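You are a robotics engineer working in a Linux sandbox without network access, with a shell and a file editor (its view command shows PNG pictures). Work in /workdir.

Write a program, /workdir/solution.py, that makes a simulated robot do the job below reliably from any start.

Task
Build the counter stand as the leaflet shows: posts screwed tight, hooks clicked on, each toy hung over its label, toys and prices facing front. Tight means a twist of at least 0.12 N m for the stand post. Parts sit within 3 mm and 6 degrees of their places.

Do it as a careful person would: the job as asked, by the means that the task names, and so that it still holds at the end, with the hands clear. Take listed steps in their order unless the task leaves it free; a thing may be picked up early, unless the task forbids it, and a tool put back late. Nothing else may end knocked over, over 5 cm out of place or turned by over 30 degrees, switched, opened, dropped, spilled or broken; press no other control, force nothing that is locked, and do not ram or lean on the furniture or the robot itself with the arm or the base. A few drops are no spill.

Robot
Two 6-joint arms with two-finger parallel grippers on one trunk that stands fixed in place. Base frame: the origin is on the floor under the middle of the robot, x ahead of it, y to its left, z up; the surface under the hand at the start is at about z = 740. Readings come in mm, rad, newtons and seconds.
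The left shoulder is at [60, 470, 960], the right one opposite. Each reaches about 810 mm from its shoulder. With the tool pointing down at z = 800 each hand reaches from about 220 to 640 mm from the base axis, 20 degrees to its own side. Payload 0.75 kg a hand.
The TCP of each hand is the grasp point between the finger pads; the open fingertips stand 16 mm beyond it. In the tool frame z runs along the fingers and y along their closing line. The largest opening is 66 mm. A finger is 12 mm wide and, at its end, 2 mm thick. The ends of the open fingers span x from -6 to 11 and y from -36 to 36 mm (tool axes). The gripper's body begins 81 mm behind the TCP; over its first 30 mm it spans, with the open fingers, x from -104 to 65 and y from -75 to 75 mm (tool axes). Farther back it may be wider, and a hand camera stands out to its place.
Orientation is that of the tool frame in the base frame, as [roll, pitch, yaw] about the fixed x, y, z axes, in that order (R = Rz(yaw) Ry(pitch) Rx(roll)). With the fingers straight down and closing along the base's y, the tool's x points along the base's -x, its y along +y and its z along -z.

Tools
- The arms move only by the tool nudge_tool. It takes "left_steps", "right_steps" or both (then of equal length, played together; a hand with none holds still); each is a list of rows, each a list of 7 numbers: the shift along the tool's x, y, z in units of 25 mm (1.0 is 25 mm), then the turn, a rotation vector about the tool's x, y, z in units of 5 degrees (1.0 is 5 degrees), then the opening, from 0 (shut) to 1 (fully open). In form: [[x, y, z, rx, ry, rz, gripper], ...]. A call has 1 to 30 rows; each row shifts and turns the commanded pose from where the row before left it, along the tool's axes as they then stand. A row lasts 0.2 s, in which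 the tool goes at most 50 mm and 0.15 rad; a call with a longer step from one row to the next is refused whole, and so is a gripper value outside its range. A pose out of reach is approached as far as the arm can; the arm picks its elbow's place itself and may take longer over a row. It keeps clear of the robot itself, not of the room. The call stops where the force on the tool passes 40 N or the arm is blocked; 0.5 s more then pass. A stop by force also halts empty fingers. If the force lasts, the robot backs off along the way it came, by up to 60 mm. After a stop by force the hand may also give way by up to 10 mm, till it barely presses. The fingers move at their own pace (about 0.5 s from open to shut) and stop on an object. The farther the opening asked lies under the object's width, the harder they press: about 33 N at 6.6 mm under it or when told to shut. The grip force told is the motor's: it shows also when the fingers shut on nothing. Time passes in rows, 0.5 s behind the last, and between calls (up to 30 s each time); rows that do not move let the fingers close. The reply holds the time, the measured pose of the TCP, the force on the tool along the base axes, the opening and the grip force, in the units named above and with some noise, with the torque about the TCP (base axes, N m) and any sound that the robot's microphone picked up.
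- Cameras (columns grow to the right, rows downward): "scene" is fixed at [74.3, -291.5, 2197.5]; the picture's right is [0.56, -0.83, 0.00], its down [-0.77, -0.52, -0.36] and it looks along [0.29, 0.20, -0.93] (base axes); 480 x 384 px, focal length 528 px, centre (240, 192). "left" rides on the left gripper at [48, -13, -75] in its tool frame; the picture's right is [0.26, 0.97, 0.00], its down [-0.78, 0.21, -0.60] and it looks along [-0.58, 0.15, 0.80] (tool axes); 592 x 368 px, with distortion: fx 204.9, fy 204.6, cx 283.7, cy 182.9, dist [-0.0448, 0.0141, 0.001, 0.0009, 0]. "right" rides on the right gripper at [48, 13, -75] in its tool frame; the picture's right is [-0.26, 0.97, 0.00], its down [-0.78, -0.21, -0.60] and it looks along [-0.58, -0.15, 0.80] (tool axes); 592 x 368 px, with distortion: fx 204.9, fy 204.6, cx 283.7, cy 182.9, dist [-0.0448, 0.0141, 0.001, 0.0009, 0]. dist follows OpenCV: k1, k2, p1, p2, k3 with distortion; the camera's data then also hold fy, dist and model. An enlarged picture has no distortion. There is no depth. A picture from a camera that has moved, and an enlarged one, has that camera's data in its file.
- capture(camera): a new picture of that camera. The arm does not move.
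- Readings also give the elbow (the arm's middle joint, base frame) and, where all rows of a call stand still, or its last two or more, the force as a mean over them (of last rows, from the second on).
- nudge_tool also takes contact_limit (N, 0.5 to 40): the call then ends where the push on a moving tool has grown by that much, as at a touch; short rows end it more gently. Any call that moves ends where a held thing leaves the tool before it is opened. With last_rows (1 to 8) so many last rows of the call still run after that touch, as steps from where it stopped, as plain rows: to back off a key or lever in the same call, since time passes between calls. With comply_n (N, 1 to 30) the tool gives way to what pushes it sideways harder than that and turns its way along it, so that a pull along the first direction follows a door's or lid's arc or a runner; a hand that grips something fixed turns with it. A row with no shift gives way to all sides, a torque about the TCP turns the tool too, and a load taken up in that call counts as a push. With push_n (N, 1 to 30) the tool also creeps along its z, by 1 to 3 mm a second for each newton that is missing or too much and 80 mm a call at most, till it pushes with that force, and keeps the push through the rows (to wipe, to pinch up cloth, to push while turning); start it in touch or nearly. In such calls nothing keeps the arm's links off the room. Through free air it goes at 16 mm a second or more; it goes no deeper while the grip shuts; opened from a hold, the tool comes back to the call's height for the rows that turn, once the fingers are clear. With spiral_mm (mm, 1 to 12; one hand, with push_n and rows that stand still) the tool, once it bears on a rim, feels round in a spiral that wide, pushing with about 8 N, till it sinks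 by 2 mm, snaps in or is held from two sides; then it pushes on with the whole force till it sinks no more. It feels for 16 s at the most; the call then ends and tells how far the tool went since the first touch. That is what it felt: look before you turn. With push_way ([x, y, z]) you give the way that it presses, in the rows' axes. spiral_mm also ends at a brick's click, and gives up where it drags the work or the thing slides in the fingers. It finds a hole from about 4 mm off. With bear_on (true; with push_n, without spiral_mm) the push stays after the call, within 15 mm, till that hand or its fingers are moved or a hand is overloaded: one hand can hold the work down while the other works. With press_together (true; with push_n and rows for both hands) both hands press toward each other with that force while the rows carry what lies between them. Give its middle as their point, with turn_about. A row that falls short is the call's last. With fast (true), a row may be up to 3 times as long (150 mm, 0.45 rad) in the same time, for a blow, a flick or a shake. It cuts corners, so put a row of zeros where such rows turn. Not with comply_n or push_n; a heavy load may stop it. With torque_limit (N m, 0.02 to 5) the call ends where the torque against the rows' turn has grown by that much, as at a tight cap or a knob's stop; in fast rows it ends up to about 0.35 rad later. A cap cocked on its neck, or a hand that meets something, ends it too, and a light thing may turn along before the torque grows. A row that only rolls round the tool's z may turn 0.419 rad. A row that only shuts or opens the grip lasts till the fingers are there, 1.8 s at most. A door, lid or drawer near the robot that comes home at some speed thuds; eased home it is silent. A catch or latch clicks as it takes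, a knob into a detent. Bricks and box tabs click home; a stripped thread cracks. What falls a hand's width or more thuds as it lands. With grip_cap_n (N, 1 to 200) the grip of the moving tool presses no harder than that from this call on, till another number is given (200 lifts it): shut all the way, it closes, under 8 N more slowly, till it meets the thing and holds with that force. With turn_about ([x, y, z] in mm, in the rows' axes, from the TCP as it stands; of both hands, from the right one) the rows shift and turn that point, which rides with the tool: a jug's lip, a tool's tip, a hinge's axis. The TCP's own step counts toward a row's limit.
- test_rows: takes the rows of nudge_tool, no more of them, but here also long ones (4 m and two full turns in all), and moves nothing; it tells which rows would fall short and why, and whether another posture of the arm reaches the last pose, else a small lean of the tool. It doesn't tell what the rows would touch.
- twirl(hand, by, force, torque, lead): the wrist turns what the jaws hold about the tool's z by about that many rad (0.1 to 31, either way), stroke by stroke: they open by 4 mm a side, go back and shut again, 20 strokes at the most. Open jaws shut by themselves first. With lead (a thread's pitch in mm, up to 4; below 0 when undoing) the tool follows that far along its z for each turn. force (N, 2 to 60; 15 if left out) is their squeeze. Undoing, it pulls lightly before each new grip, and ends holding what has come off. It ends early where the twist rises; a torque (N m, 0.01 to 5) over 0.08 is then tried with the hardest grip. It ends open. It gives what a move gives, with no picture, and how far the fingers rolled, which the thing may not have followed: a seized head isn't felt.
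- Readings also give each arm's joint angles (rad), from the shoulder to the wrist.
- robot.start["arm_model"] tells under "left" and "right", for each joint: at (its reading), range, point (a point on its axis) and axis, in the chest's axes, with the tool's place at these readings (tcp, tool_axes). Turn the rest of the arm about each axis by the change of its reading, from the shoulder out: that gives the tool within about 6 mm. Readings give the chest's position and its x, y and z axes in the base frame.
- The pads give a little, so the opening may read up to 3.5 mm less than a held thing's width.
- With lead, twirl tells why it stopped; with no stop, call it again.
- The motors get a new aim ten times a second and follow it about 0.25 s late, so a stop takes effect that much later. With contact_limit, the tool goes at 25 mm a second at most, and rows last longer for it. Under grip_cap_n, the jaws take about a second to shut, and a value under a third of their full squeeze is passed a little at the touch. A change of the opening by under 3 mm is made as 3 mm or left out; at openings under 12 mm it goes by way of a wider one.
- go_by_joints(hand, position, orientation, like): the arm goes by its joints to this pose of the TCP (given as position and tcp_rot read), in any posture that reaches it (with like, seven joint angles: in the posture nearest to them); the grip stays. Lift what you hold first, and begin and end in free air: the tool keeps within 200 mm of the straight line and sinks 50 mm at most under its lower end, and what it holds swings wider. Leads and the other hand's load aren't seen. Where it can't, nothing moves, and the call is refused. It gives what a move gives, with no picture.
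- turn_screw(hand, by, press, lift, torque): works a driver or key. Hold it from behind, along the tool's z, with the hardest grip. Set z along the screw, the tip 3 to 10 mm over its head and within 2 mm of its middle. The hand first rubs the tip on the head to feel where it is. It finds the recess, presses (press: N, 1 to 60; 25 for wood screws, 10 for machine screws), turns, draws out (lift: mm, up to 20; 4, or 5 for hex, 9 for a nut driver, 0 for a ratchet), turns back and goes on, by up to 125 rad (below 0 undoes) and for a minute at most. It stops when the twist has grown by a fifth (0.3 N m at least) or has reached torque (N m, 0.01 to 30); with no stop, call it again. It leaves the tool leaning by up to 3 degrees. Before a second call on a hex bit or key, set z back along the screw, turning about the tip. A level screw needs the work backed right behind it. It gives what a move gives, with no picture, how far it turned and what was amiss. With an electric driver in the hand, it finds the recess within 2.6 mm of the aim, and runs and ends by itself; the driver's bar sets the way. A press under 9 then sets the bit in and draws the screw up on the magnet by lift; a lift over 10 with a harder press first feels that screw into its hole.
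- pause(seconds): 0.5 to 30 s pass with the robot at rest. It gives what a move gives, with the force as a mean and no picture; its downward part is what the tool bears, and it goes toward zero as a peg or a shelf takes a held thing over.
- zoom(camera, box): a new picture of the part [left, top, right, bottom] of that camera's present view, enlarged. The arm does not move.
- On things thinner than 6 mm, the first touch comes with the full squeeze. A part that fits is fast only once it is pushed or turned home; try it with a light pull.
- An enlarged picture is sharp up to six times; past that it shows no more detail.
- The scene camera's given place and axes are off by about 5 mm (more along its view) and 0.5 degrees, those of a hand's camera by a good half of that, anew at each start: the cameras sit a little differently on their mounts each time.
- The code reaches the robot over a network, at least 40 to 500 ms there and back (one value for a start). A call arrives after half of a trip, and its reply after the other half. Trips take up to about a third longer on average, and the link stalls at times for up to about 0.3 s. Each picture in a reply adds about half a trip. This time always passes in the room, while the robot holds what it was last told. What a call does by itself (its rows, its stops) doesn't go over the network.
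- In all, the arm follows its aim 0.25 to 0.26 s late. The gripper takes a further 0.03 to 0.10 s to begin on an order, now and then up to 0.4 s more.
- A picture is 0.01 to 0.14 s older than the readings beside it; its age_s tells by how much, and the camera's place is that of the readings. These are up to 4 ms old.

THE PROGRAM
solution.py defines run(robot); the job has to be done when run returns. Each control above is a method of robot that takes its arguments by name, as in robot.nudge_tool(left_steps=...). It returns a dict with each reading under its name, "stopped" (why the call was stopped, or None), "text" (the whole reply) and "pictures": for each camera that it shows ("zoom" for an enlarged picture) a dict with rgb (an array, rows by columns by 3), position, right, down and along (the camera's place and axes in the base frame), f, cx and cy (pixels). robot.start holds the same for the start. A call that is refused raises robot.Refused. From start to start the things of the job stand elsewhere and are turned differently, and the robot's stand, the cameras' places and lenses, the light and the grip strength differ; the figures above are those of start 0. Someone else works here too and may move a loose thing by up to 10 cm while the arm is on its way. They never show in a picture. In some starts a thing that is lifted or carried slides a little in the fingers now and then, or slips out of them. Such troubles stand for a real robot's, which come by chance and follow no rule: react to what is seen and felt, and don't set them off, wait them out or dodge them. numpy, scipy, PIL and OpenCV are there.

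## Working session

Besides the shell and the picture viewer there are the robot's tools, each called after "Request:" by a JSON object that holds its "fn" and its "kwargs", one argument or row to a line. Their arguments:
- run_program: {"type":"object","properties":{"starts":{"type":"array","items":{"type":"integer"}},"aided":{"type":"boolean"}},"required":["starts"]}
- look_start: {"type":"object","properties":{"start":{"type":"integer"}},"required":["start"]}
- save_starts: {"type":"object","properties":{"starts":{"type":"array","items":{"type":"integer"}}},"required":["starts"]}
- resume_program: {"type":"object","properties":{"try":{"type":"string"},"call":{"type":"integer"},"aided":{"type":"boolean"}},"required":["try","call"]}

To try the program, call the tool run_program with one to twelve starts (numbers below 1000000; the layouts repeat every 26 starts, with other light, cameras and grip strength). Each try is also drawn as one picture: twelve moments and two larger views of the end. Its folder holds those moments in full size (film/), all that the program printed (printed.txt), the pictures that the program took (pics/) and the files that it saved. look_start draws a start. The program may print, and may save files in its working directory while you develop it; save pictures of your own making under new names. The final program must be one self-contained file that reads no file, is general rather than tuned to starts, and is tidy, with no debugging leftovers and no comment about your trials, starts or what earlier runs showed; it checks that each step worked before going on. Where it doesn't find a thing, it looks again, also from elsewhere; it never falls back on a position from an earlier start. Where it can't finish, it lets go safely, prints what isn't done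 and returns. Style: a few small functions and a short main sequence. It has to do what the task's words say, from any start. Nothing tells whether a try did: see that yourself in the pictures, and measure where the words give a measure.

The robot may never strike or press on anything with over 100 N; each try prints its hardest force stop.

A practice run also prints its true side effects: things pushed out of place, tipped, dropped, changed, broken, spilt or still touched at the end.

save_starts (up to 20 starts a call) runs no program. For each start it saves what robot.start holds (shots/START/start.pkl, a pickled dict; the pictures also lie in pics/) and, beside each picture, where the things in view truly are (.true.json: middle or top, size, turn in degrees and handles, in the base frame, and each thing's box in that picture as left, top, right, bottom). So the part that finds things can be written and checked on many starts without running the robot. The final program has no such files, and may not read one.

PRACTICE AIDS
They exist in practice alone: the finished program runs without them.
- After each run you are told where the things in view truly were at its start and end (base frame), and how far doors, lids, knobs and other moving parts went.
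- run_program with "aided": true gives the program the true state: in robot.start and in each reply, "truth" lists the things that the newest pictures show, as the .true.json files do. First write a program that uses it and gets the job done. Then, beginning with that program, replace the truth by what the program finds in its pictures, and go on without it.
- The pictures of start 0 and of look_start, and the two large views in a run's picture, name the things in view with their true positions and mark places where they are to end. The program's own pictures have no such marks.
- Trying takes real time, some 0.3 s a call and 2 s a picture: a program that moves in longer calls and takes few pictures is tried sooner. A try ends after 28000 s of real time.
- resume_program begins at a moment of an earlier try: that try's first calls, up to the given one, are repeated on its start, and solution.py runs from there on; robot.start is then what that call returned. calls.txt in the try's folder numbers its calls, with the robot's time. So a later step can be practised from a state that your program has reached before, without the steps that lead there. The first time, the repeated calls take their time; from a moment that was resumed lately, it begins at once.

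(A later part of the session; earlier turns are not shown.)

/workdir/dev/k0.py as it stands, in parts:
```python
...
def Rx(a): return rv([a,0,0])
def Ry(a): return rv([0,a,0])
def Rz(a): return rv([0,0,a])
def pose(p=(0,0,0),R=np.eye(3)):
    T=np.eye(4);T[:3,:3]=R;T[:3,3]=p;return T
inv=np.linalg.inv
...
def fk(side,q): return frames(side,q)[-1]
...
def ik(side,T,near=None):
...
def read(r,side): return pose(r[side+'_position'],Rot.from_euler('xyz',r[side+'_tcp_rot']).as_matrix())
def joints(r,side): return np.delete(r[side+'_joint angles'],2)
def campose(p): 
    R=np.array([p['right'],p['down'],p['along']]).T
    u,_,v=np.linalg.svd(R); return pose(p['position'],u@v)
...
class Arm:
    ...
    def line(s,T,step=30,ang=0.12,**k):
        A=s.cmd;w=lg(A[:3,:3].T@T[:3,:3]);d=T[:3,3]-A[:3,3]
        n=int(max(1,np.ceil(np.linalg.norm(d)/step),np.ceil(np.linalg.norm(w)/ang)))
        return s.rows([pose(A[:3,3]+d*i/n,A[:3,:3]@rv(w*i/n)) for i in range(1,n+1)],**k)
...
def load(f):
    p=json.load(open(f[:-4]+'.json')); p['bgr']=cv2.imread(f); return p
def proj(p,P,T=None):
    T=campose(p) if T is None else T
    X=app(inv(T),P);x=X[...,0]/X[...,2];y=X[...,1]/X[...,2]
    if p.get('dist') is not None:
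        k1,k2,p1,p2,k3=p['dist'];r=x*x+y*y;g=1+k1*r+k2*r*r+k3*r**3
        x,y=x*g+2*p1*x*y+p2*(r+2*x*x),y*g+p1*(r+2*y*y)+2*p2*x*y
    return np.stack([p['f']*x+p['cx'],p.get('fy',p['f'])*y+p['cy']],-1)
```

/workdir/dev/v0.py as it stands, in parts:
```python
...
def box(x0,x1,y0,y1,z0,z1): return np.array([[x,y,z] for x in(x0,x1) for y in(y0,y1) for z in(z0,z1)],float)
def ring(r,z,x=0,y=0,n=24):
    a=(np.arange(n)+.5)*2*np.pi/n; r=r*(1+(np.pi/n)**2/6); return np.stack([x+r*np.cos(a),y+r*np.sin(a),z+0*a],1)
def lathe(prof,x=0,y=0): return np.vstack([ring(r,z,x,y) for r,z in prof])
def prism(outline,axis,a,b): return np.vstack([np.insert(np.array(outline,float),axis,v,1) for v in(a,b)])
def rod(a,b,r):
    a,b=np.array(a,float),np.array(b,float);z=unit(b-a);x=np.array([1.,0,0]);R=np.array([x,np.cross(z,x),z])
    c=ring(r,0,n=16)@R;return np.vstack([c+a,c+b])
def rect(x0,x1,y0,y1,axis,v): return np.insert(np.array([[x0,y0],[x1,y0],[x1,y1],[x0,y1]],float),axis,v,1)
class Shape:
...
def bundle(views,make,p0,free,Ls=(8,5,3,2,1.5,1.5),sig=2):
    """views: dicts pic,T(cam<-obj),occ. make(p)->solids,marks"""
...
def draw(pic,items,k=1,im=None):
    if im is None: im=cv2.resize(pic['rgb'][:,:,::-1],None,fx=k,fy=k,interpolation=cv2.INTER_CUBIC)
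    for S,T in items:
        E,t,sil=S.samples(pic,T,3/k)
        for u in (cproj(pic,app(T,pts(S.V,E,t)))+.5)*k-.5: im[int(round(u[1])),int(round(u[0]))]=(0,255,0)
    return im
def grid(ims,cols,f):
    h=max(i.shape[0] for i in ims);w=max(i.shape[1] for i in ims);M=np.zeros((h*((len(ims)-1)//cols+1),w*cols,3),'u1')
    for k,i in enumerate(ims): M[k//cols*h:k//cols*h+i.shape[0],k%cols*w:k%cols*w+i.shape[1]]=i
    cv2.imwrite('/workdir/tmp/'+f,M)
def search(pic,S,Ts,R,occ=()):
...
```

```bash
cd /workdir; grep -v "^left\|^chest" runs/008*/printed.txt
```

```text
arr 10.1 dq [ 0.   8.5 12.7  0.6  6.4  1.2] dp [-4.8 -2.5 -7.4] F [-3.0, -2.0, -0.3] [-0.05, 0.05, 0.02]
    11.2 dq [ 0.2  8.7 12.1  0.6  4.8  1.4] dp [-4.4 -2.2 -7.3] F [-3.0, -1.3, 0.3] [-0.03, 0.05, 0.0]
    12.8 dq [0.1 9.9 9.8 0.6 5.9 1.3] dp [-4.  -2.  -7.2] F [-2.5, -1.0, -0.1] [-0.02, 0.0, 0.02]
    16.4 dq [ 0.8 10.1  9.3 -0.5  5.3  1.3] dp [-3.8 -1.8 -7.1] F [-1.1, -1.6, 0.3] [-0.02, 0.02, 0.03]
    27.0 dq [ 2.   9.7  9.8 -0.5  3.1  2.6] dp [-3.8 -1.2 -7.1] F [-1.4, -1.1, 0.9] [-0.01, 0.03, 0.02]
    57.6 dq [ 2.3 14.9  4.6 -0.5  5.   1.9] dp [-3.  -0.6 -7.9] F [0.0, -1.0, 0.1] [-0.02, 0.01, 0.03]
arr 61.4 dq [-3.  16.7 10.5 -5.2  1.7 -7.8] dp [  0.1  -3.4 -16.2] F [-5.3, -5.8, -0.5] [-0.04, -0.02, 0.02]
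    62.5 dq [-2.6 18.8  4.2 -5.5  5.7  1.8] dp [ -0.1  -2.8 -15.4] F [-5.9, -5.7, -0.2] [0.02, -0.05, 0.01]
    64.1 dq [-3.1 21.7 -2.  -6.4 10.7  2.6] dp [  0.   -2.7 -15.3] F [-4.3, -5.7, 0.3] [0.02, -0.05, -0.02]
    67.7 dq [-3.  23.  -4.1 -6.9 11.3  3.5] dp [  0.1  -2.5 -15.4] F [-4.0, -4.0, -0.1] [-0.01, -0.06, 0.03]
    78.3 dq [-2.3 22.9 -1.9 -6.8  6.9  4. ] dp [  0.2  -2.2 -15.9] F [-2.3, -2.6, 0.8] [0.0, -0.02, 0.01]
    108.9 dq [-1.9 26.9 -3.5 -5.2  8.2  3. ] dp [ -0.3  -1.9 -17.9] F [0.2, -0.6, 1.0] [0.0, 0.0, 0.02]
arr 114.1 dq [10.5 25.  -3.1  3.4  4.1 14.6] dp [ 0.   3.9 -7.8] F [2.8, 1.7, -0.4] [0.07, -0.06, -0.01]
    115.2 dq [11.  22.2 -0.   0.7  3.9 12. ] dp [-0.7  3.5 -7.6] F [4.2, 0.8, -0.5] [0.08, -0.04, 0.0]
    116.7 dq [10.4 22.7 -0.6  2.1  5.4 10.7] dp [-0.9  3.4 -7.7] F [3.1, 1.2, -0.4] [0.09, -0.07, -0.06]
    120.3 dq [10.  20.5  3.   1.7  4.  11.2] dp [-1.7  3.1 -8. ] F [2.7, 1.1, -0.5] [0.07, -0.03, -0.03]
    130.9 dq [ 9.4 18.7  3.6  0.2  5.8 10.4] dp [-2.1  2.5 -7.5] F [1.1, 0.8, -1.3] [0.03, -0.06, -0.01]
    161.5 dq [ 7.8 15.5  5.8 -0.9  5.2 10.8] dp [-2.6  1.7 -7. ] F [0.8, -0.1, -0.6] [0.0, -0.03, -0.04]
arr 163.9 dq [-3.2  6.7 15.1 -3.6 -1.3 -8.5] dp [-3.  -4.  -7.3] F [-4.3, -2.1, -0.3] [-0.07, -0.04, 0.07]
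    165.0 dq [-3.1  7.1 12.9 -1.5 -1.3 -7.2] dp [-2.6 -3.3 -6.8] F [-3.2, -3.3, -0.3] [-0.02, -0.03, 0.05]
    166.6 dq [-2.8  7.5 11.8 -1.5 -0.7 -6.9] dp [-2.5 -3.1 -6.7] F [-2.9, -2.1, -0.5] [0.0, -0.02, 0.06]
    170.4 dq [-2.5  8.6  9.5 -1.5  0.5 -6.6] dp [-2.2 -2.8 -6.5] F [-3.0, -3.0, -0.1] [0.02, -0.06, 0.07]
    181.0 dq [-1.1  9.3  7.8 -1.6 -0.4 -5.1] dp [-1.9 -1.9 -6.3] F [-1.5, -0.8, 0.0] [-0.04, -0.04, 0.03]
    211.6 dq [-0.6 13.1  4.7  0.7  0.8 -3.5] dp [-1.7 -1.1 -7.1] F [-0.4, -0.6, 0.4] [0.02, -0.01, 0.0]
x1 212.4 dq [-0.6 13.1  4.7  0.7  0.8 -3.5] dp [-1.7 -1.1 -7.1] F [-0.4, -1.0, 0.0] [-0.03, 0.02, 0.02]
x2 213.2 dq [-0.2 13.2  4.4 -0.4  2.9 -2.7] dp [-2.  -1.3 -7.1] F [-2.5, -2.0, 0.4] [0.01, -0.04, 0.0]
x4 214.0 dq [-0.1 17.6 -0.  -0.4  3.1 -2.6] dp [-1.  -0.7 -7.7] F [-3.2, -1.8, -0.7] [0.0, -0.05, 0.03]
x8 214.8 dq [ -4.2  26.6 -14.9   0.5   8.9  -5. ] dp [ 2.4 -0.7 -7.4] F [-4.3, -1.9, -0.4] [-0.01, -0.02, -0.06]
x8 215.6 dq [ -4.4  27.  -15.9   0.5   9.5  -5.2] dp [ 2.6 -0.7 -7.3] F [-4.2, -1.8, -0.3] [0.02, -0.06, -0.02]
x4 216.4 dq [ -4.5  26.9 -15.7   0.8   7.4  -6.3] dp [ 2.9 -0.5 -7.3] F [1.6, 0.8, 0.9] [-0.03, 0.04, -0.03]
x0 217.2 dq [-4.2 27.6  2.2  0.7 -0.2 -5.1] dp [ -0.6  -2.3 -12.7] F [4.3, 1.6, -0.4] [-0.05, 0.04, 0.05]
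z2 218.1 dq [-3.  27.5  1.5 -0.6  3.5 -3.4] dp [ -1.2  -2.3 -12.5] F [2.5, 1.2, -1.6] [0.0, -0.04, 0.03]
z4 218.9 dq [-3.3 25.5  1.1 -0.4 10.  -3.8] dp [ -2.1  -2.9 -11.5] F [1.8, 1.7, -0.7] [0.04, -0.04, 0.01]
z8 219.7 dq [-3.8 25.  -0.6 -0.5 21.2 -4.3] dp [ -3.5  -3.9 -10.8] F [0.3, 0.4, -2.3] [0.03, -0.05, 0.01]
z8 220.6 dq [-3.7 23.6 -0.2 -0.4 20.2 -4.2] dp [ -3.4  -3.8 -10.3] F [0.9, -0.3, -1.8] [0.0, -0.06, 0.04]
z0 221.3 dq [-3.9 22.5  2.6  0.5  0.5 -4.6] dp [ -0.7  -2.2 -10.6] F [3.4, 1.7, -0.1] [-0.05, 0.04, 0.05]
down 222.8 dq [-3.3 13.3 -0.1  0.6  0.4 -4.1] dp [ 0.1 -1.5 -5.8] F [2.1, 0.6, 0.6] [-0.01, -0.01, 0.03]
down 224.2 dq [-3.5  9.3 -1.8  0.8  3.1 -4.4] dp [ 0.2 -1.5 -3.6] F [0.6, -0.6, 0.8] [-0.03, 0.04, -0.02]
down 225.6 dq [-3.7  5.2  4.   0.8 -0.6 -4.6] dp [-0.6 -2.  -3.4] F [0.4, 0.1, 1.4] [-0.05, 0.05, 0.04]
down 227.0 dq [-3.   5.3  1.3  0.8  2.  -3.9] dp [-0.5 -1.6 -2.7] F [0.9, -1.0, 1.0] [-0.06, 0.05, 0.04]
shut 228.2 dq [-2.2  5.7  4.3 -3.9 -0.4 -1.1] dp [-0.7 -2.3 -3.7] F [-0.4, 0.0, 0.4] [0.01, -0.03, 0.06]
over 230.6 dq [ 0.2  3.6 -1.3 -7.   1.3 -2. ] dp [-0.2 -0.6 -0.7] F [0.3, -0.2, 1.3] [0.0, 0.02, 0.03]
STOP stopped in row 12 (right hand): the force on the tool changed by as much as was asked; the commanded pose now lies on the row's line, as far along as the tool got
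touch 233.6 dq [ -1.5 -66.6   3.1  -4.3  63.8   0.9] dp [ 0.  -0.7 15.9] F [-0.8, -0.6, 0.9] [0.04, -0.08, -0.01]
stopped in row 12 (right hand): the force on the tool changed by as much as was asked; the commanded pose now lies on the row's line, as far along as the tool got [ 300.  -430.7  755.9]
still 234.8 dq [ -2.  -66.9   2.8  -3.4  66.3  -0.4] dp [-0.3 -0.8 16. ] F [-0.6, 0.0, 0.5] [-0.03, -0.04, 0.0]
p 238.4 dq [ -1.8 -66.4   1.7  -3.4  66.9  -0.2] dp [ 0.  -0.7 16. ] F [-1.4, 0.5, 1.2] [0.03, -0.03, -0.01]
up 239.2 dq [ -0.8 -48.4  -1.6  -3.   64.4  -1.8] dp [-2.6 -0.9 12. ] F [0.3, -0.4, -2.7] [0.03, -0.02, 0.0]
[ 297.4 -430.9  772. ]
push 242.8 dq [ -1.1  19.5  -2.2  -3.4 -15.1  -1.5] dp [ 0.2 -0.5 -4.5] F [-0.4, -1.0, 5.0] [0.0, 0.01, 0.01]
t: 242.8
right_position: [300.2, -430.5, 755.5]
right_tcp_rot: [-3.14, -0.002, -3.138]
right_wrist_force: [-0.4, -1.0, 5.0]
right_mean force: [-2.46, -0.77, 6.93]
right_moment: [0.0, 0.01, 0.01]
right_width: 0.0
right_gripper_force: 20.0
right_joint angles: [0.164, 0.258, 0.0, 2.51, -0.005, 0.377, 0.166]
right_elbow: [192.9, -447.8, 1234.9]
right joints allow a turn about the tool's z of: [2.793, -3.142]
still 244.0 dq [ -1.1  19.5  -2.2  -3.4 -15.1  -1.5] dp [ 0.2 -0.5 -4.5] F [-2.0, 0.1, 3.7] [0.0, -0.03, 0.01]
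p 247.6 dq [ -1.1  19.1  -2.2  -3.4 -14.7  -1.5] dp [ 0.2 -0.5 -4.4] F [-1.5, -0.4, 3.7] [0.0, -0.02, -0.01]
up 248.4 dq [ -0.1  34.9   0.9  -3.  -21.4  -1. ] dp [-2.5 -0.7 -8.6] F [0.9, -0.8, -2.3] [0.0, -0.03, 0.05]
[ 297.5 -430.7  771.4]
press 250.1 dq [  0.1  19.   -2.   -3.2 -14.8  -0.5] dp [ 0.2 -0.2 -4.4] F [-1.7, -0.9, 0.9] [-0.02, 0.04, 0.0]
[ 300.2 -430.2  760.6]
press 250.9 dq [  1.7  17.2  -2.5  -4.2 -14.4   2. ] dp [ 0.6  0.2 -3.9] F [-0.9, 0.1, 1.9] [-0.02, 0.06, 0.03]
[ 300.6 -429.8  758.1]
press 251.7 dq [  0.7  15.4  -3.2  -4.3 -12.    1.2] dp [ 0.8  0.  -3.4] F [-3.1, -2.7, 9.5] [-0.08, 0.01, 0.0]
[ 300.8 -430.   755.6]
press 252.5 dq [ 0.5  3.3 -1.9 -5.2 -3.1  1.8] dp [ 0.9 -0.1 -0.6] F [-4.7, -2.8, 22.2] [-0.06, 0.09, 0.02]
[ 300.9 -430.1  755.4]
press 253.3 dq [-0.4 -7.6 -2.3 -5.2  8.2  0.9] dp [ 1.1 -0.3  2.1] F [-9.7, -2.8, 35.9] [-0.11, 0.27, -0.03]
[ 301.1 -430.3  755.1]
STOP stopped in row 1 (right hand): the force on the tool passed its limit at 43 N (the readings are from after the stop); the commanded pose is now the measured one
press 254.2 dq [  5.9 -22.9  -3.9  -4.3  27.    1.2] dp [1.  1.3 6. ] F [0.0, -0.5, 1.8] [0.04, 0.0, -0.02]
[ 301.  -428.7  756. ]
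press 255.2 dq [  5.6 -34.6  -2.6  -5.2  35.4   2.8] dp [1.2 1.2 8.7] F [-3.3, 0.0, 14.8] [-0.06, 0.15, -0.03]
[ 301.2 -428.8  755.7]
press 256.0 dq [  5.4 -45.4  -3.   -5.2  46.8   2.6] dp [ 1.5  1.2 11.4] F [-7.3, -0.5, 30.2] [-0.07, 0.26, -0.03]
[ 301.5 -428.8  755.4]
STOP stopped in row 1 (right hand): the force on the tool passed its limit at 40 N (the readings are from after the stop); the commanded pose is now the measured one
press 257.1 dq [  6.  -59.8  -3.   -4.3  63.1   2.4] dp [ 1.3  1.4 14.9] F [-2.0, 0.2, 3.1] [-0.02, 0.05, 0.05]
[ 301.3 -428.6  755.9]
press 257.9 dq [  5.8 -71.7  -1.   -5.2  71.    2.1] dp [ 1.4  1.3 17.6] F [-5.2, -0.1, 19.4] [-0.09, 0.21, -0.07]
[ 301.4 -428.7  755.6]
```

```bash
cd /workdir
cat > dev/m0.py <<'E'
from v0 import *
from types import SimpleNamespace as NS
def hook(p):
    p=NS(**p);g=p.g;o=p.o
    return [prism([(-o,3),(-g,3),(-g,p.fz+p.fc),(-o+.6,p.fz),(-o,p.fz)],0,-12,12),prism([(o,3),(g,3),(g,p.bz+p.bc),(o-.6,p.bz),(o,p.bz)],0,-12,12),box(-12,12,-o,o,p.tz,3),
      rod([0,-o,p.lz],[0,p.ly,p.lz2],p.r),rod([0,p.ly,p.lz2],[0,p.ty,p.tzz],p.r),rod([0,-o+1,p.az],[0,p.ky,p.uz],p.r),rod([0,p.ky,p.uz],[0,p.py,p.uz],p.r),
      prism([(-p.pw,p.p0),(p.pw,p.p0),(p.pw,p.pc),(p.pt,p.p1),(-p.pt,p.p1),(-p.pw,p.pc)],1,o-88,p.py)],[]
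HOOK=dict(g=2.4,o=5.4,fz=-23,fc=4,bz=-17,bc=4,tz=0,lz=-19,lz2=-19,ly=-68,ty=-77,tzz=-14,r=2,az=0,ky=-14,uz=10,py=-79.6,pw=10,p0=7,pc=22,pt=8,p1=25)
def bar(p):
    p=NS(**p)
    return [box(-p.L,p.L,p.y0,p.y1,p.z0,p.z1)]+[lathe([(10,0),(10,50)],x,0) for x in(-172,172)]+[prism([(x+s*p.n0,p.z1),(x+s*p.n1,p.nz),(x+s*p.n2,p.nz),(x+s*p.n3,p.z1)],1,p.y0,p.y1) for x in(-127.5,-42.5,42.5,127.5) for s in(1,-1)],[(ring(p.ri,50,x,0),[0,0,1]) for x in(-172,172)]+[(rect(x-p.mw,x+p.mw,p.m0,p.m1,1,p.y0),[0,-1,0]) for x in(-127.5,-42.5,42.5,127.5)]
BAR=dict(L=178,y0=-14,y1=-10,z0=0,z1=20,n0=13.5,n1=16,n2=18,n3=19,nz=24,ri=6,mw=9,m0=3,m1=17)
def head(p):
    p=NS(**p);return [box(-p.L,p.L,-p.t,p.t,p.z0,60)]+[lathe([(10,0),(10,p.h0),(p.r,p.h1)],x,0) for x in(-172,172)],[]
HEAD=dict(L=164,t=2,z0=0,h0=31,h1=34,r=8)
def post(p):
    p=NS(**p);return [s for x in(-38,38) for s in[lathe([(14,0),(14,p.f0),(p.r1,p.f1)],x),lathe([(p.r1,p.f1),(p.r1,p.sh)],x),lathe([(p.r2,p.sh),(p.r2,p.t0),(p.r3,220)],x)]]+[box(-p.bx,p.bx,-p.by,p.by,-14,0)],[]
POST=dict(f0=14,f1=20,r1=9,sh=145,r2=5.5,t0=210,r3=3,bx=66,by=28)
def rrect(w,z0,z1,r,n=4):
    return [(sx*(w-r)+r*np.cos(a),zc+r*np.sin(a)) for k,(sx,zc) in enumerate([(1,z1-r),(-1,z1-r),(-1,z0+r),(1,z0+r)]) for a in (k+np.linspace(0,1,n))*np.pi/2]
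def card(p):
    p=NS(**p);sl=np.insert(np.array(rrect(p.sw,p.s0,p.s1,p.sr,3)),1,0,1)
    return [prism(rrect(36,-56,56,p.r),1,-1.5,0)],[(sl,[0,1,0])]
CARD=dict(r=5,sw=13,s0=39,s1=49,sr=4)
def tpose(t,c,R=np.eye(3)): return pose(t['centre'],Rz(np.radians(t['yaw']))@R)@pose(-np.array(c,float))
fing=Shape([np.array([[x,s*y,z] for z,xs,ys in[(16,(-5,6),(33,35)),(-45,(-32,32),(36,58)),(-85,(-32,32),(36,58))] for x in xs for y in ys]) for s in(1,-1)])
AX=[2,1,1,2,1,2]
def truecam(d,pic):
    s=d['side'];T=read(d['r'],s);q=ik(s,T,joints(d['r'],s))
    off,sh={'left':([-.51,-.3,.23,1.49,-1.29,-.16],[-3.4,1.2,-1]),'right':([-.8,-.1,.38,3,2.56,3.66],[9.5,-2.5,-2])}[s]
    return pose(sh)@fk(s,q+np.radians(off))@inv(T)@campose(pic)
def mkviews(D,spec,make,p,R=40):
    S=Shape(*make(p));vs=[]
    for n,Os in spec:
        d=D[n];pic=d['zoom'][0];occ=[(fing,inv(campose(pic))@read(d['r'],d['side']),3)];Ts=[inv(truecam(d,pic))@O for O in Os]
        for r in (R,8):
            m,T=search(pic,S,[pose([0,0,z],Rz(a))@T for T in Ts for a in np.linspace(-1,1,3)*r/1200 for z in np.linspace(-1,1,5)*r/5],r,occ);Ts=[T]
        vs.append(dict(pic=pic,T=T,occ=occ))
    return vs
E
cat > tmp/e3.py <<'E'
import sys;sys.path.insert(0,'/workdir/dev')
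from m0 import *
DD=pickle.load(open('runs/007_start5/data.pkl','rb'));D={d['name']:d for d in DD['data']}
c=[0,-38.6,1];t=lambda x,y,z,yaw:dict(centre=[x,y,z],yaw=yaw)
side=[tpose(t(587,-162,750,y),c,Ry(a)) for a in(1.57,-1.57) for y in (74,164,-16,-106,78,70)]
h4=[tpose(t(560,-442,762,89),c,Rx(.05))];hr=[tpose(t(556,-308,782,-90),c,Rx(.05))]
vs=mkviews(D,[('hookside',side),('hookside2',side),('stud',side),('hook4',h4),('hook4b',h4),('hookrack',hr),('hookrack2',hr),('hookrack3',hr)],hook,HOOK)
p=bundle(vs,hook,HOOK,list(HOOK),(12,10,8,6,5,4,3,2,2))
grid([draw(v['pic'],[(Shape(*hook(p)),v['T'])],1.1) for v in vs[:6]],3,'a.png');print([round(v['q'],2) for v in vs]);pickle.dump([v['T'] for v in vs],open('tmp/hk.pkl','wb'))
ims=[]
for spec,make,P in [([(n,[tpose(t(410,50,765,-90),[0,-2,25])]) for n in('barend','barend2','barend3','headback')],bar,BAR),
  ([(n,[tpose(t(322,50,770,-90),[0,0,30])]) for n in('head','headback')],head,HEAD),
  ([(n,[tpose(t(585,375,754,-90),[0,0,0])]) for n in('post','postfoot','posttop')],post,POST),
  ([(n,[pose([458,490,766],Rz(a)@Rx(1.57)) for a in np.radians([-112,68])]) for n in('card','card3')],card,CARD)]:
    vs=mkviews(D,spec,make,P,20);p=bundle(vs,make,P,list(P),(12,10,8,6,5,4,3,2,2),4);print([round(v['q'],2) for v in vs])
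    ims+=[draw(v['pic'],[(Shape(*make(p)),v['T'])],1.1) for v in vs]
grid(ims[:3]+ims[4:5]+ims[6:],3,'b.png')
E
python3 tmp/e3.py
```

```text
g=2.38(0.03) o=5.49(0.02) fz=-20.72(0.08) fc=3.26(0.06) bz=-15.30(0.07) bc=3.79(0.30) tz=0.43(0.04) lz=-18.09(0.10) lz2=-15.92(0.10) ly=-68.47(0.15) ty=-77.32(0.16) tzz=-11.49(0.15) r=1.63(0.01) az=-0.86(0.17) ky=-14.08(0.10) uz=11.23(0.07) py=-81.29(0.09) pw=9.11(0.06) p0=8.27(0.12) pc=24.34(0.31) pt=6.61(0.20) p1=27.83(0.13)
[np.float64(0.6), np.float64(0.56), np.float64(0.62), np.float64(0.46), np.float64(0.51), np.float64(0.56), np.float64(0.41), np.float64(0.65)]
L=180.05(0.23) y0=-13.27(0.06) y1=-10.09(0.06) z0=-0.41(0.39) z1=21.34(0.18) n0=13.42(0.22) n1=18.73(1.44) n2=19.34(0.14) n3=18.34(0.27) nz=23.08(0.22) ri=6.29(0.03) mw=10.65(0.26) m0=2.07(0.41) m1=17.79(0.28)
[np.float64(0.77), np.float64(0.74), np.float64(0.91), np.float64(0.84)]
L=161.88(0.25) t=1.93(0.04) z0=0.57(0.37) h0=29.25(0.13) h1=32.28(0.15) r=7.06(0.10)
[np.float64(0.97), np.float64(0.99)]
f0=15.55(0.15) f1=18.71(0.16) r1=10.00(0.04) sh=142.53(0.42) r2=5.98(0.05) t0=212.15(0.85) r3=1.24(0.46) bx=65.29(0.13) by=29.43(0.13)
[np.float64(0.89), np.float64(0.91), np.float64(0.89)]
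r=5.08(0.24) sw=12.96(0.20) s0=37.96(0.13) s1=46.89(0.12) sr=3.39(0.59)
[np.float64(0.98), np.float64(0.5)]
```

View /workdir/tmp/a.png

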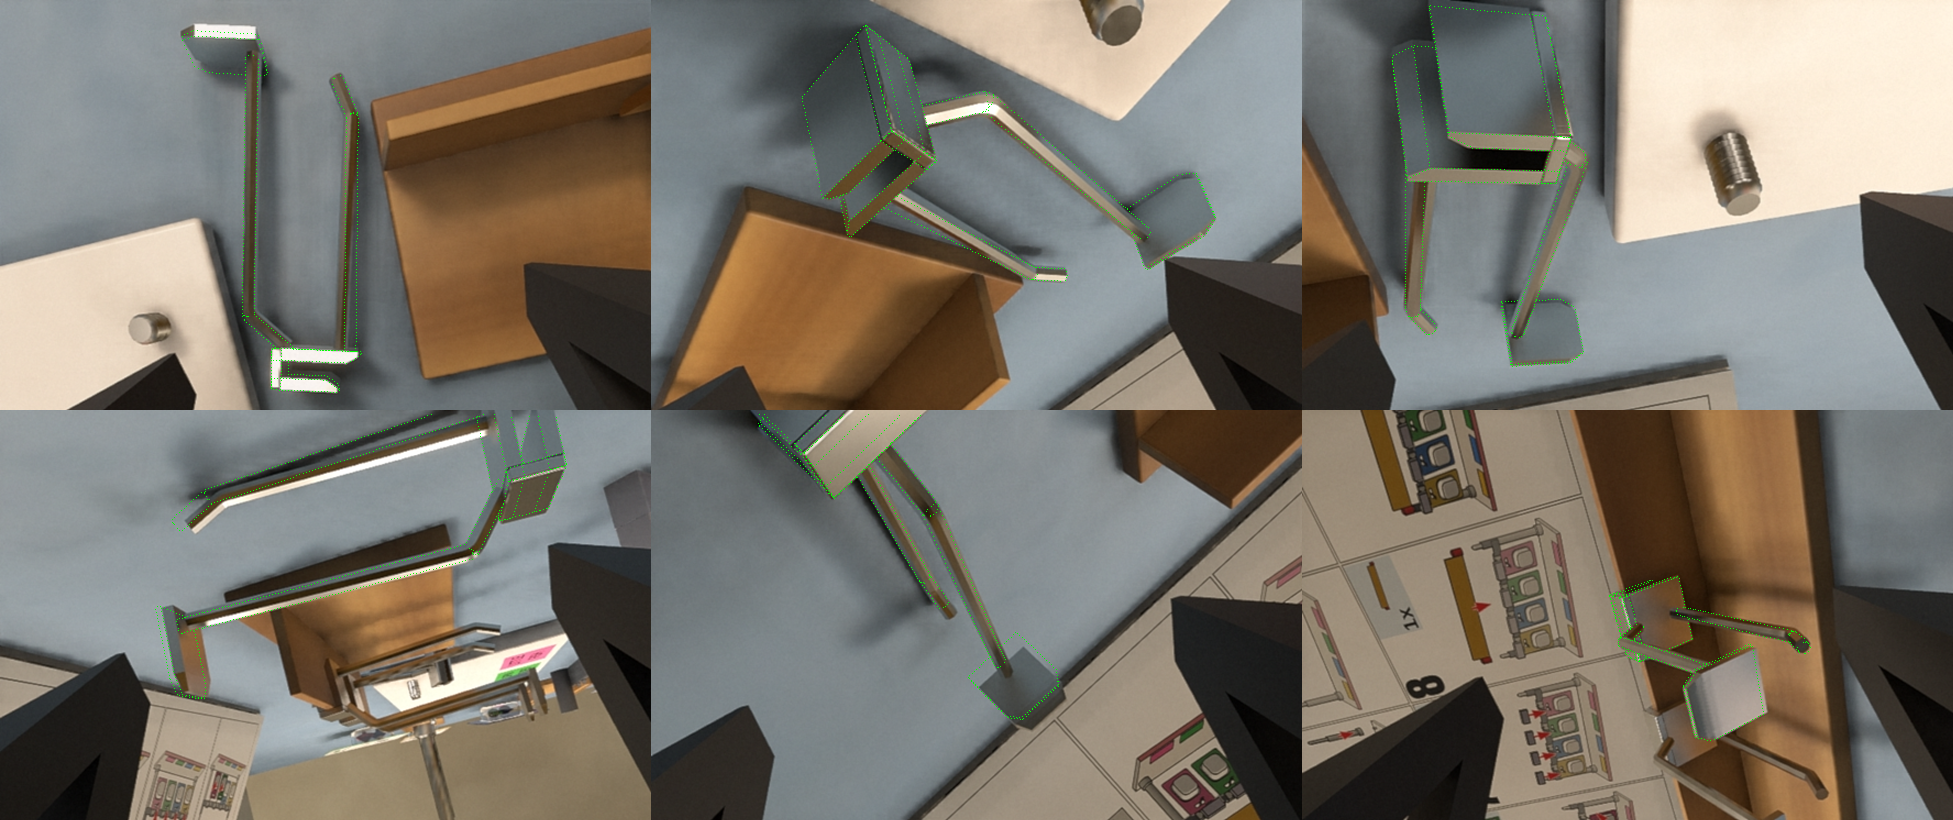

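View /workdir/tmp/b.png

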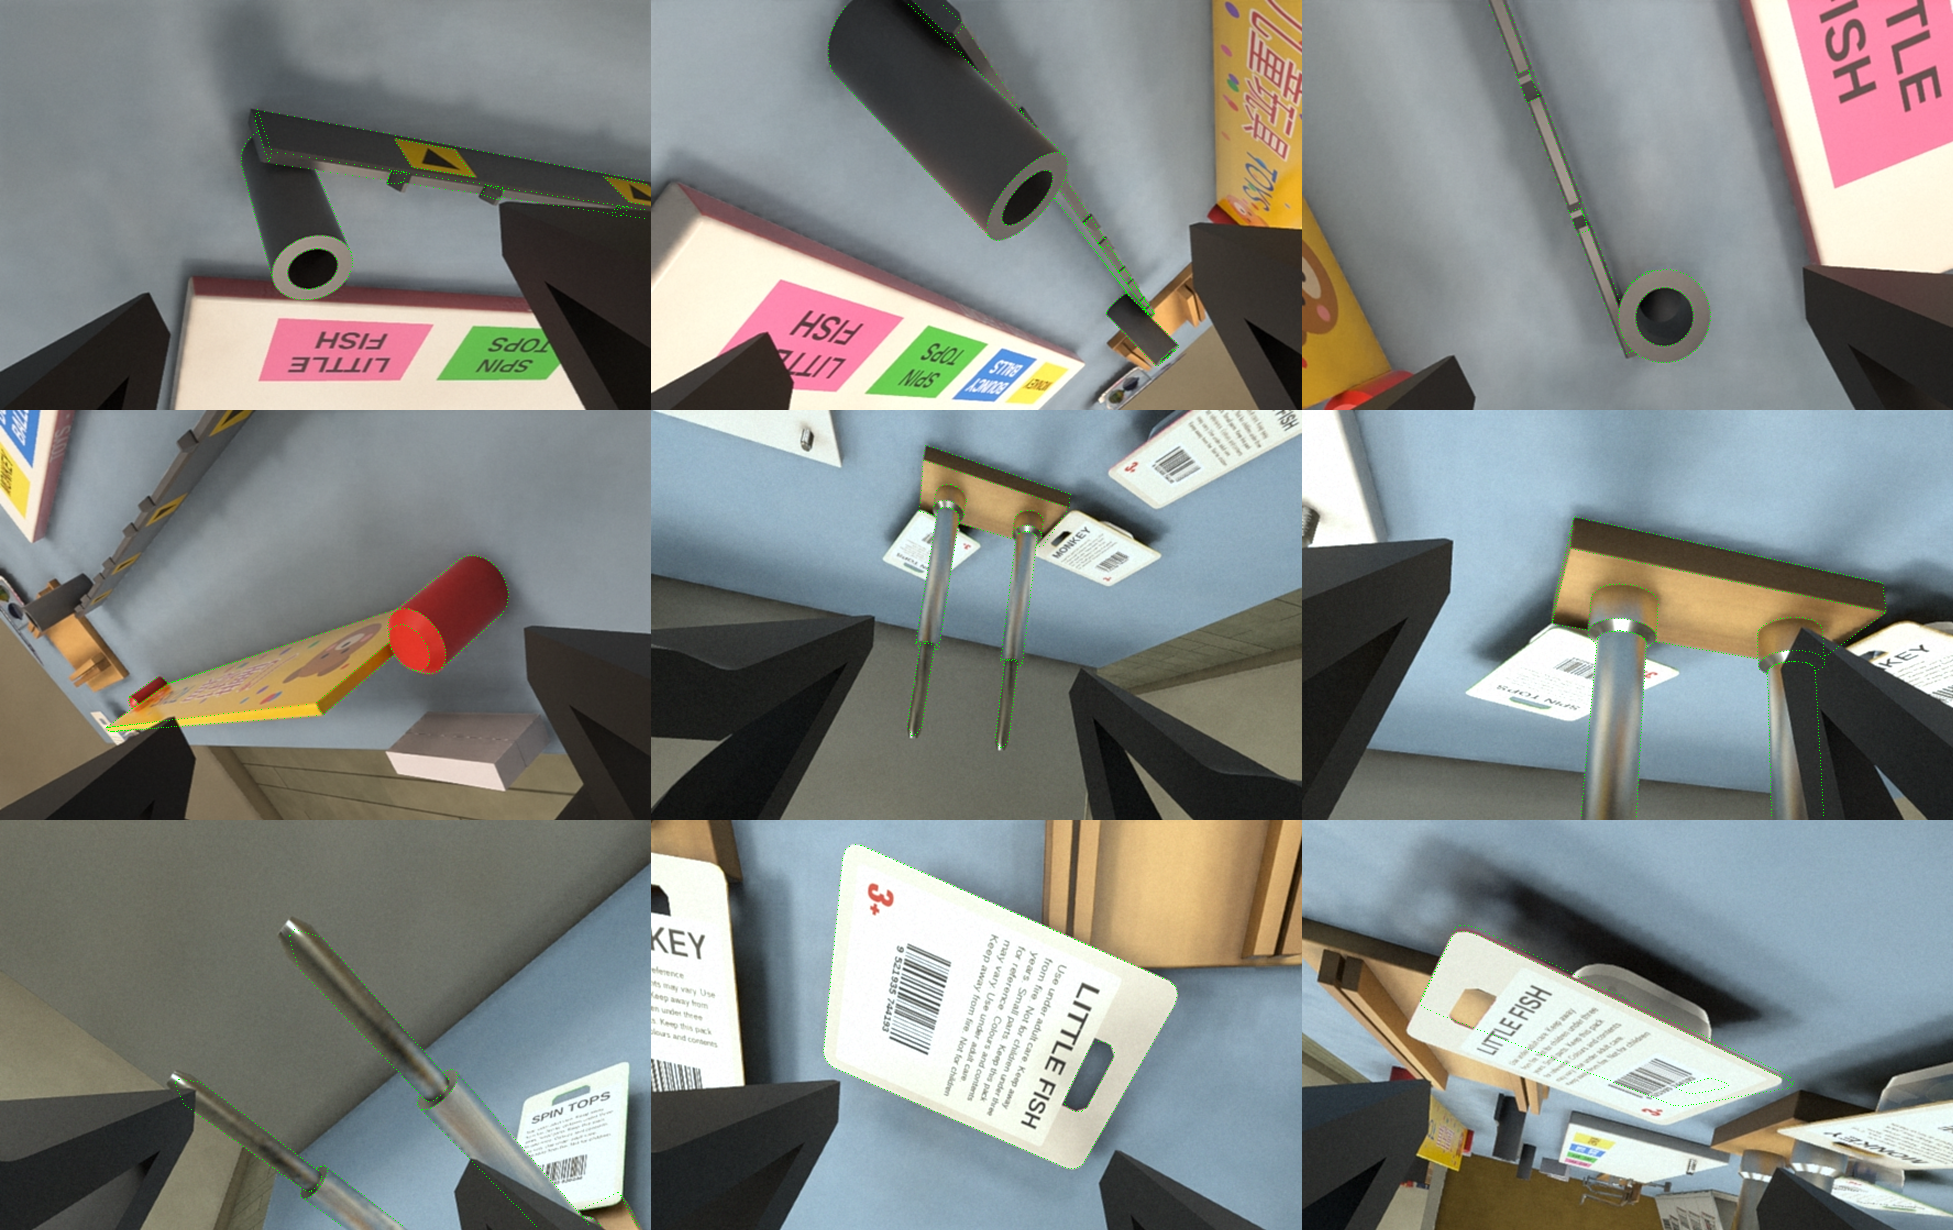

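```bash
cd /workdir
cat > tmp/e4.py <<'E'
import sys;sys.path.insert(0,'/workdir/dev')
from m0 import *
DD=pickle.load(open('runs/007_start5/data.pkl','rb'));D={d['name']:d for d in DD['data']}
ims=[]
for n,ax,v in [('grip0',1,0),('grip3',1,0),('grip1',0,0),('grip4',0,-70)]:
    d=D[n];pic=d['zoom'][0];o=d['own'][0]
    T=truecam(dict(side='right',r=d['r']),o)@inv(campose(o))@read(d['r'],'right');C=truecam(d,pic);print((inv(T)@C)[:3,3].round())
    U,Z=np.meshgrid(np.arange(-120,90,.45),np.arange(-250,30,.45));P=np.insert(np.stack([U,Z],-1),ax,v,-1)
    u=(proj(pic,app(T,P),C)-.5).astype('f4');im=cv2.remap(pic['rgb'][...,::-1],u[...,0],u[...,1],cv2.INTER_CUBIC);im=(255*(im/255)**.55).astype('u1')
    for x in range(-120,90,20): cv2.line(im,(int((x+120)/.45),0),(int((x+120)/.45),999),(0,255,0) if x else (0,0,255),1);cv2.putText(im,str(x),(int((x+120)/.45),610),0,.35,(255,255,255))
    for z in range(-240,30,20): cv2.line(im,(0,int((z+250)/.45)),(999,int((z+250)/.45)),(0,255,0) if z else (0,0,255),1);cv2.putText(im,str(z),(0,int((z+250)/.45)),0,.35,(255,255,255))
    ims.append(im)
grid(ims,4,'a.png')
c=[0,-38.6,3];t=lambda x,y,z,yaw:dict(centre=[x,y,z],yaw=yaw)
side=[tpose(t(587,-162,750,y),c,Ry(a)) for a in(1.57,-1.57) for y in (74,164,-16,-106,78,70)]
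h4=[tpose(t(560,-442,762,89),c,Rx(a)) for a in(.05,-.05)];hr=[tpose(t(556,-308,782,-90),c,Rx(.05))]
P=dict(g=2.4,o=5.4,fz=-21,fc=3.5,bz=-15.5,bc=3.5,tz=0.2,lz=-17,lz2=-16,ly=-68.5,ty=-77.3,tzz=-11.5,r=1.7,az=-.5,ky=-14,uz=11,py=-80.2,pw=9,p0=8,pc=24,pt=6.6,p1=27)
for it in range(2):
    vs=mkviews(D,[('hookside',side),('hookside2',side),('stud',side),('hook4',h4),('hook4b',h4),('hookrack',hr),('hookrack2',hr),('hookrack3',hr)],hook,P)
    bundle(vs,hook,P,[],(12,10,8,6,5,4,3))
    P=bundle(vs,hook,P,list(P),(6,5,4,3,2,2),1);print([round(v['q'],2) for v in vs])
grid([draw(v['pic'],[(Shape(*hook(P)),v['T'])],1.1) for v in vs[:6]],3,'b.png')
E
python3 tmp/e4.py
```

```text
[ 22. 274. -76.]
[ 27. 272. -76.]
[273. -21. -76.]
[-272.   27.  -76.]
g=2.32(0.02) o=5.31(0.02) fz=-20.07(0.06) fc=3.13(0.06) bz=-14.91(0.06) bc=3.14(0.20) tz=0.24(0.04) lz=-16.09(0.07) lz2=-15.55(0.08) ly=-67.78(0.20) ty=-76.50(0.18) tzz=-10.65(0.15) r=1.45(0.01) az=-0.81(0.19) ky=-14.24(0.08) uz=11.53(0.05) py=-80.10(0.06) pw=8.37(0.05) p0=8.69(0.09) pc=24.42(0.27) pt=6.39(0.16) p1=27.56(0.10)
[np.float64(0.66), np.float64(0.59), np.float64(0.68), np.float64(0.59), np.float64(0.65), np.float64(0.6), np.float64(0.54), np.float64(0.75)]
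g=2.33(0.02) o=5.34(0.02) fz=-19.89(0.05) fc=3.10(0.06) bz=-14.81(0.05) bc=2.95(0.18) tz=0.23(0.04) lz=-15.76(0.05) lz2=-15.64(0.07) ly=-67.25(0.16) ty=-76.23(0.17) tzz=-10.64(0.14) r=1.31(0.01) az=-0.83(0.19) ky=-14.25(0.09) uz=11.76(0.05) py=-80.02(0.06) pw=8.07(0.04) p0=9.00(0.08) pc=24.03(0.25) pt=5.89(0.11) p1=27.87(0.09)
[np.float64(0.59), np.float64(0.74), np.float64(0.81), np.float64(0.83), np.float64(0.65), np.float64(0.7), np.float64(0.51), np.float64(0.74)]
```

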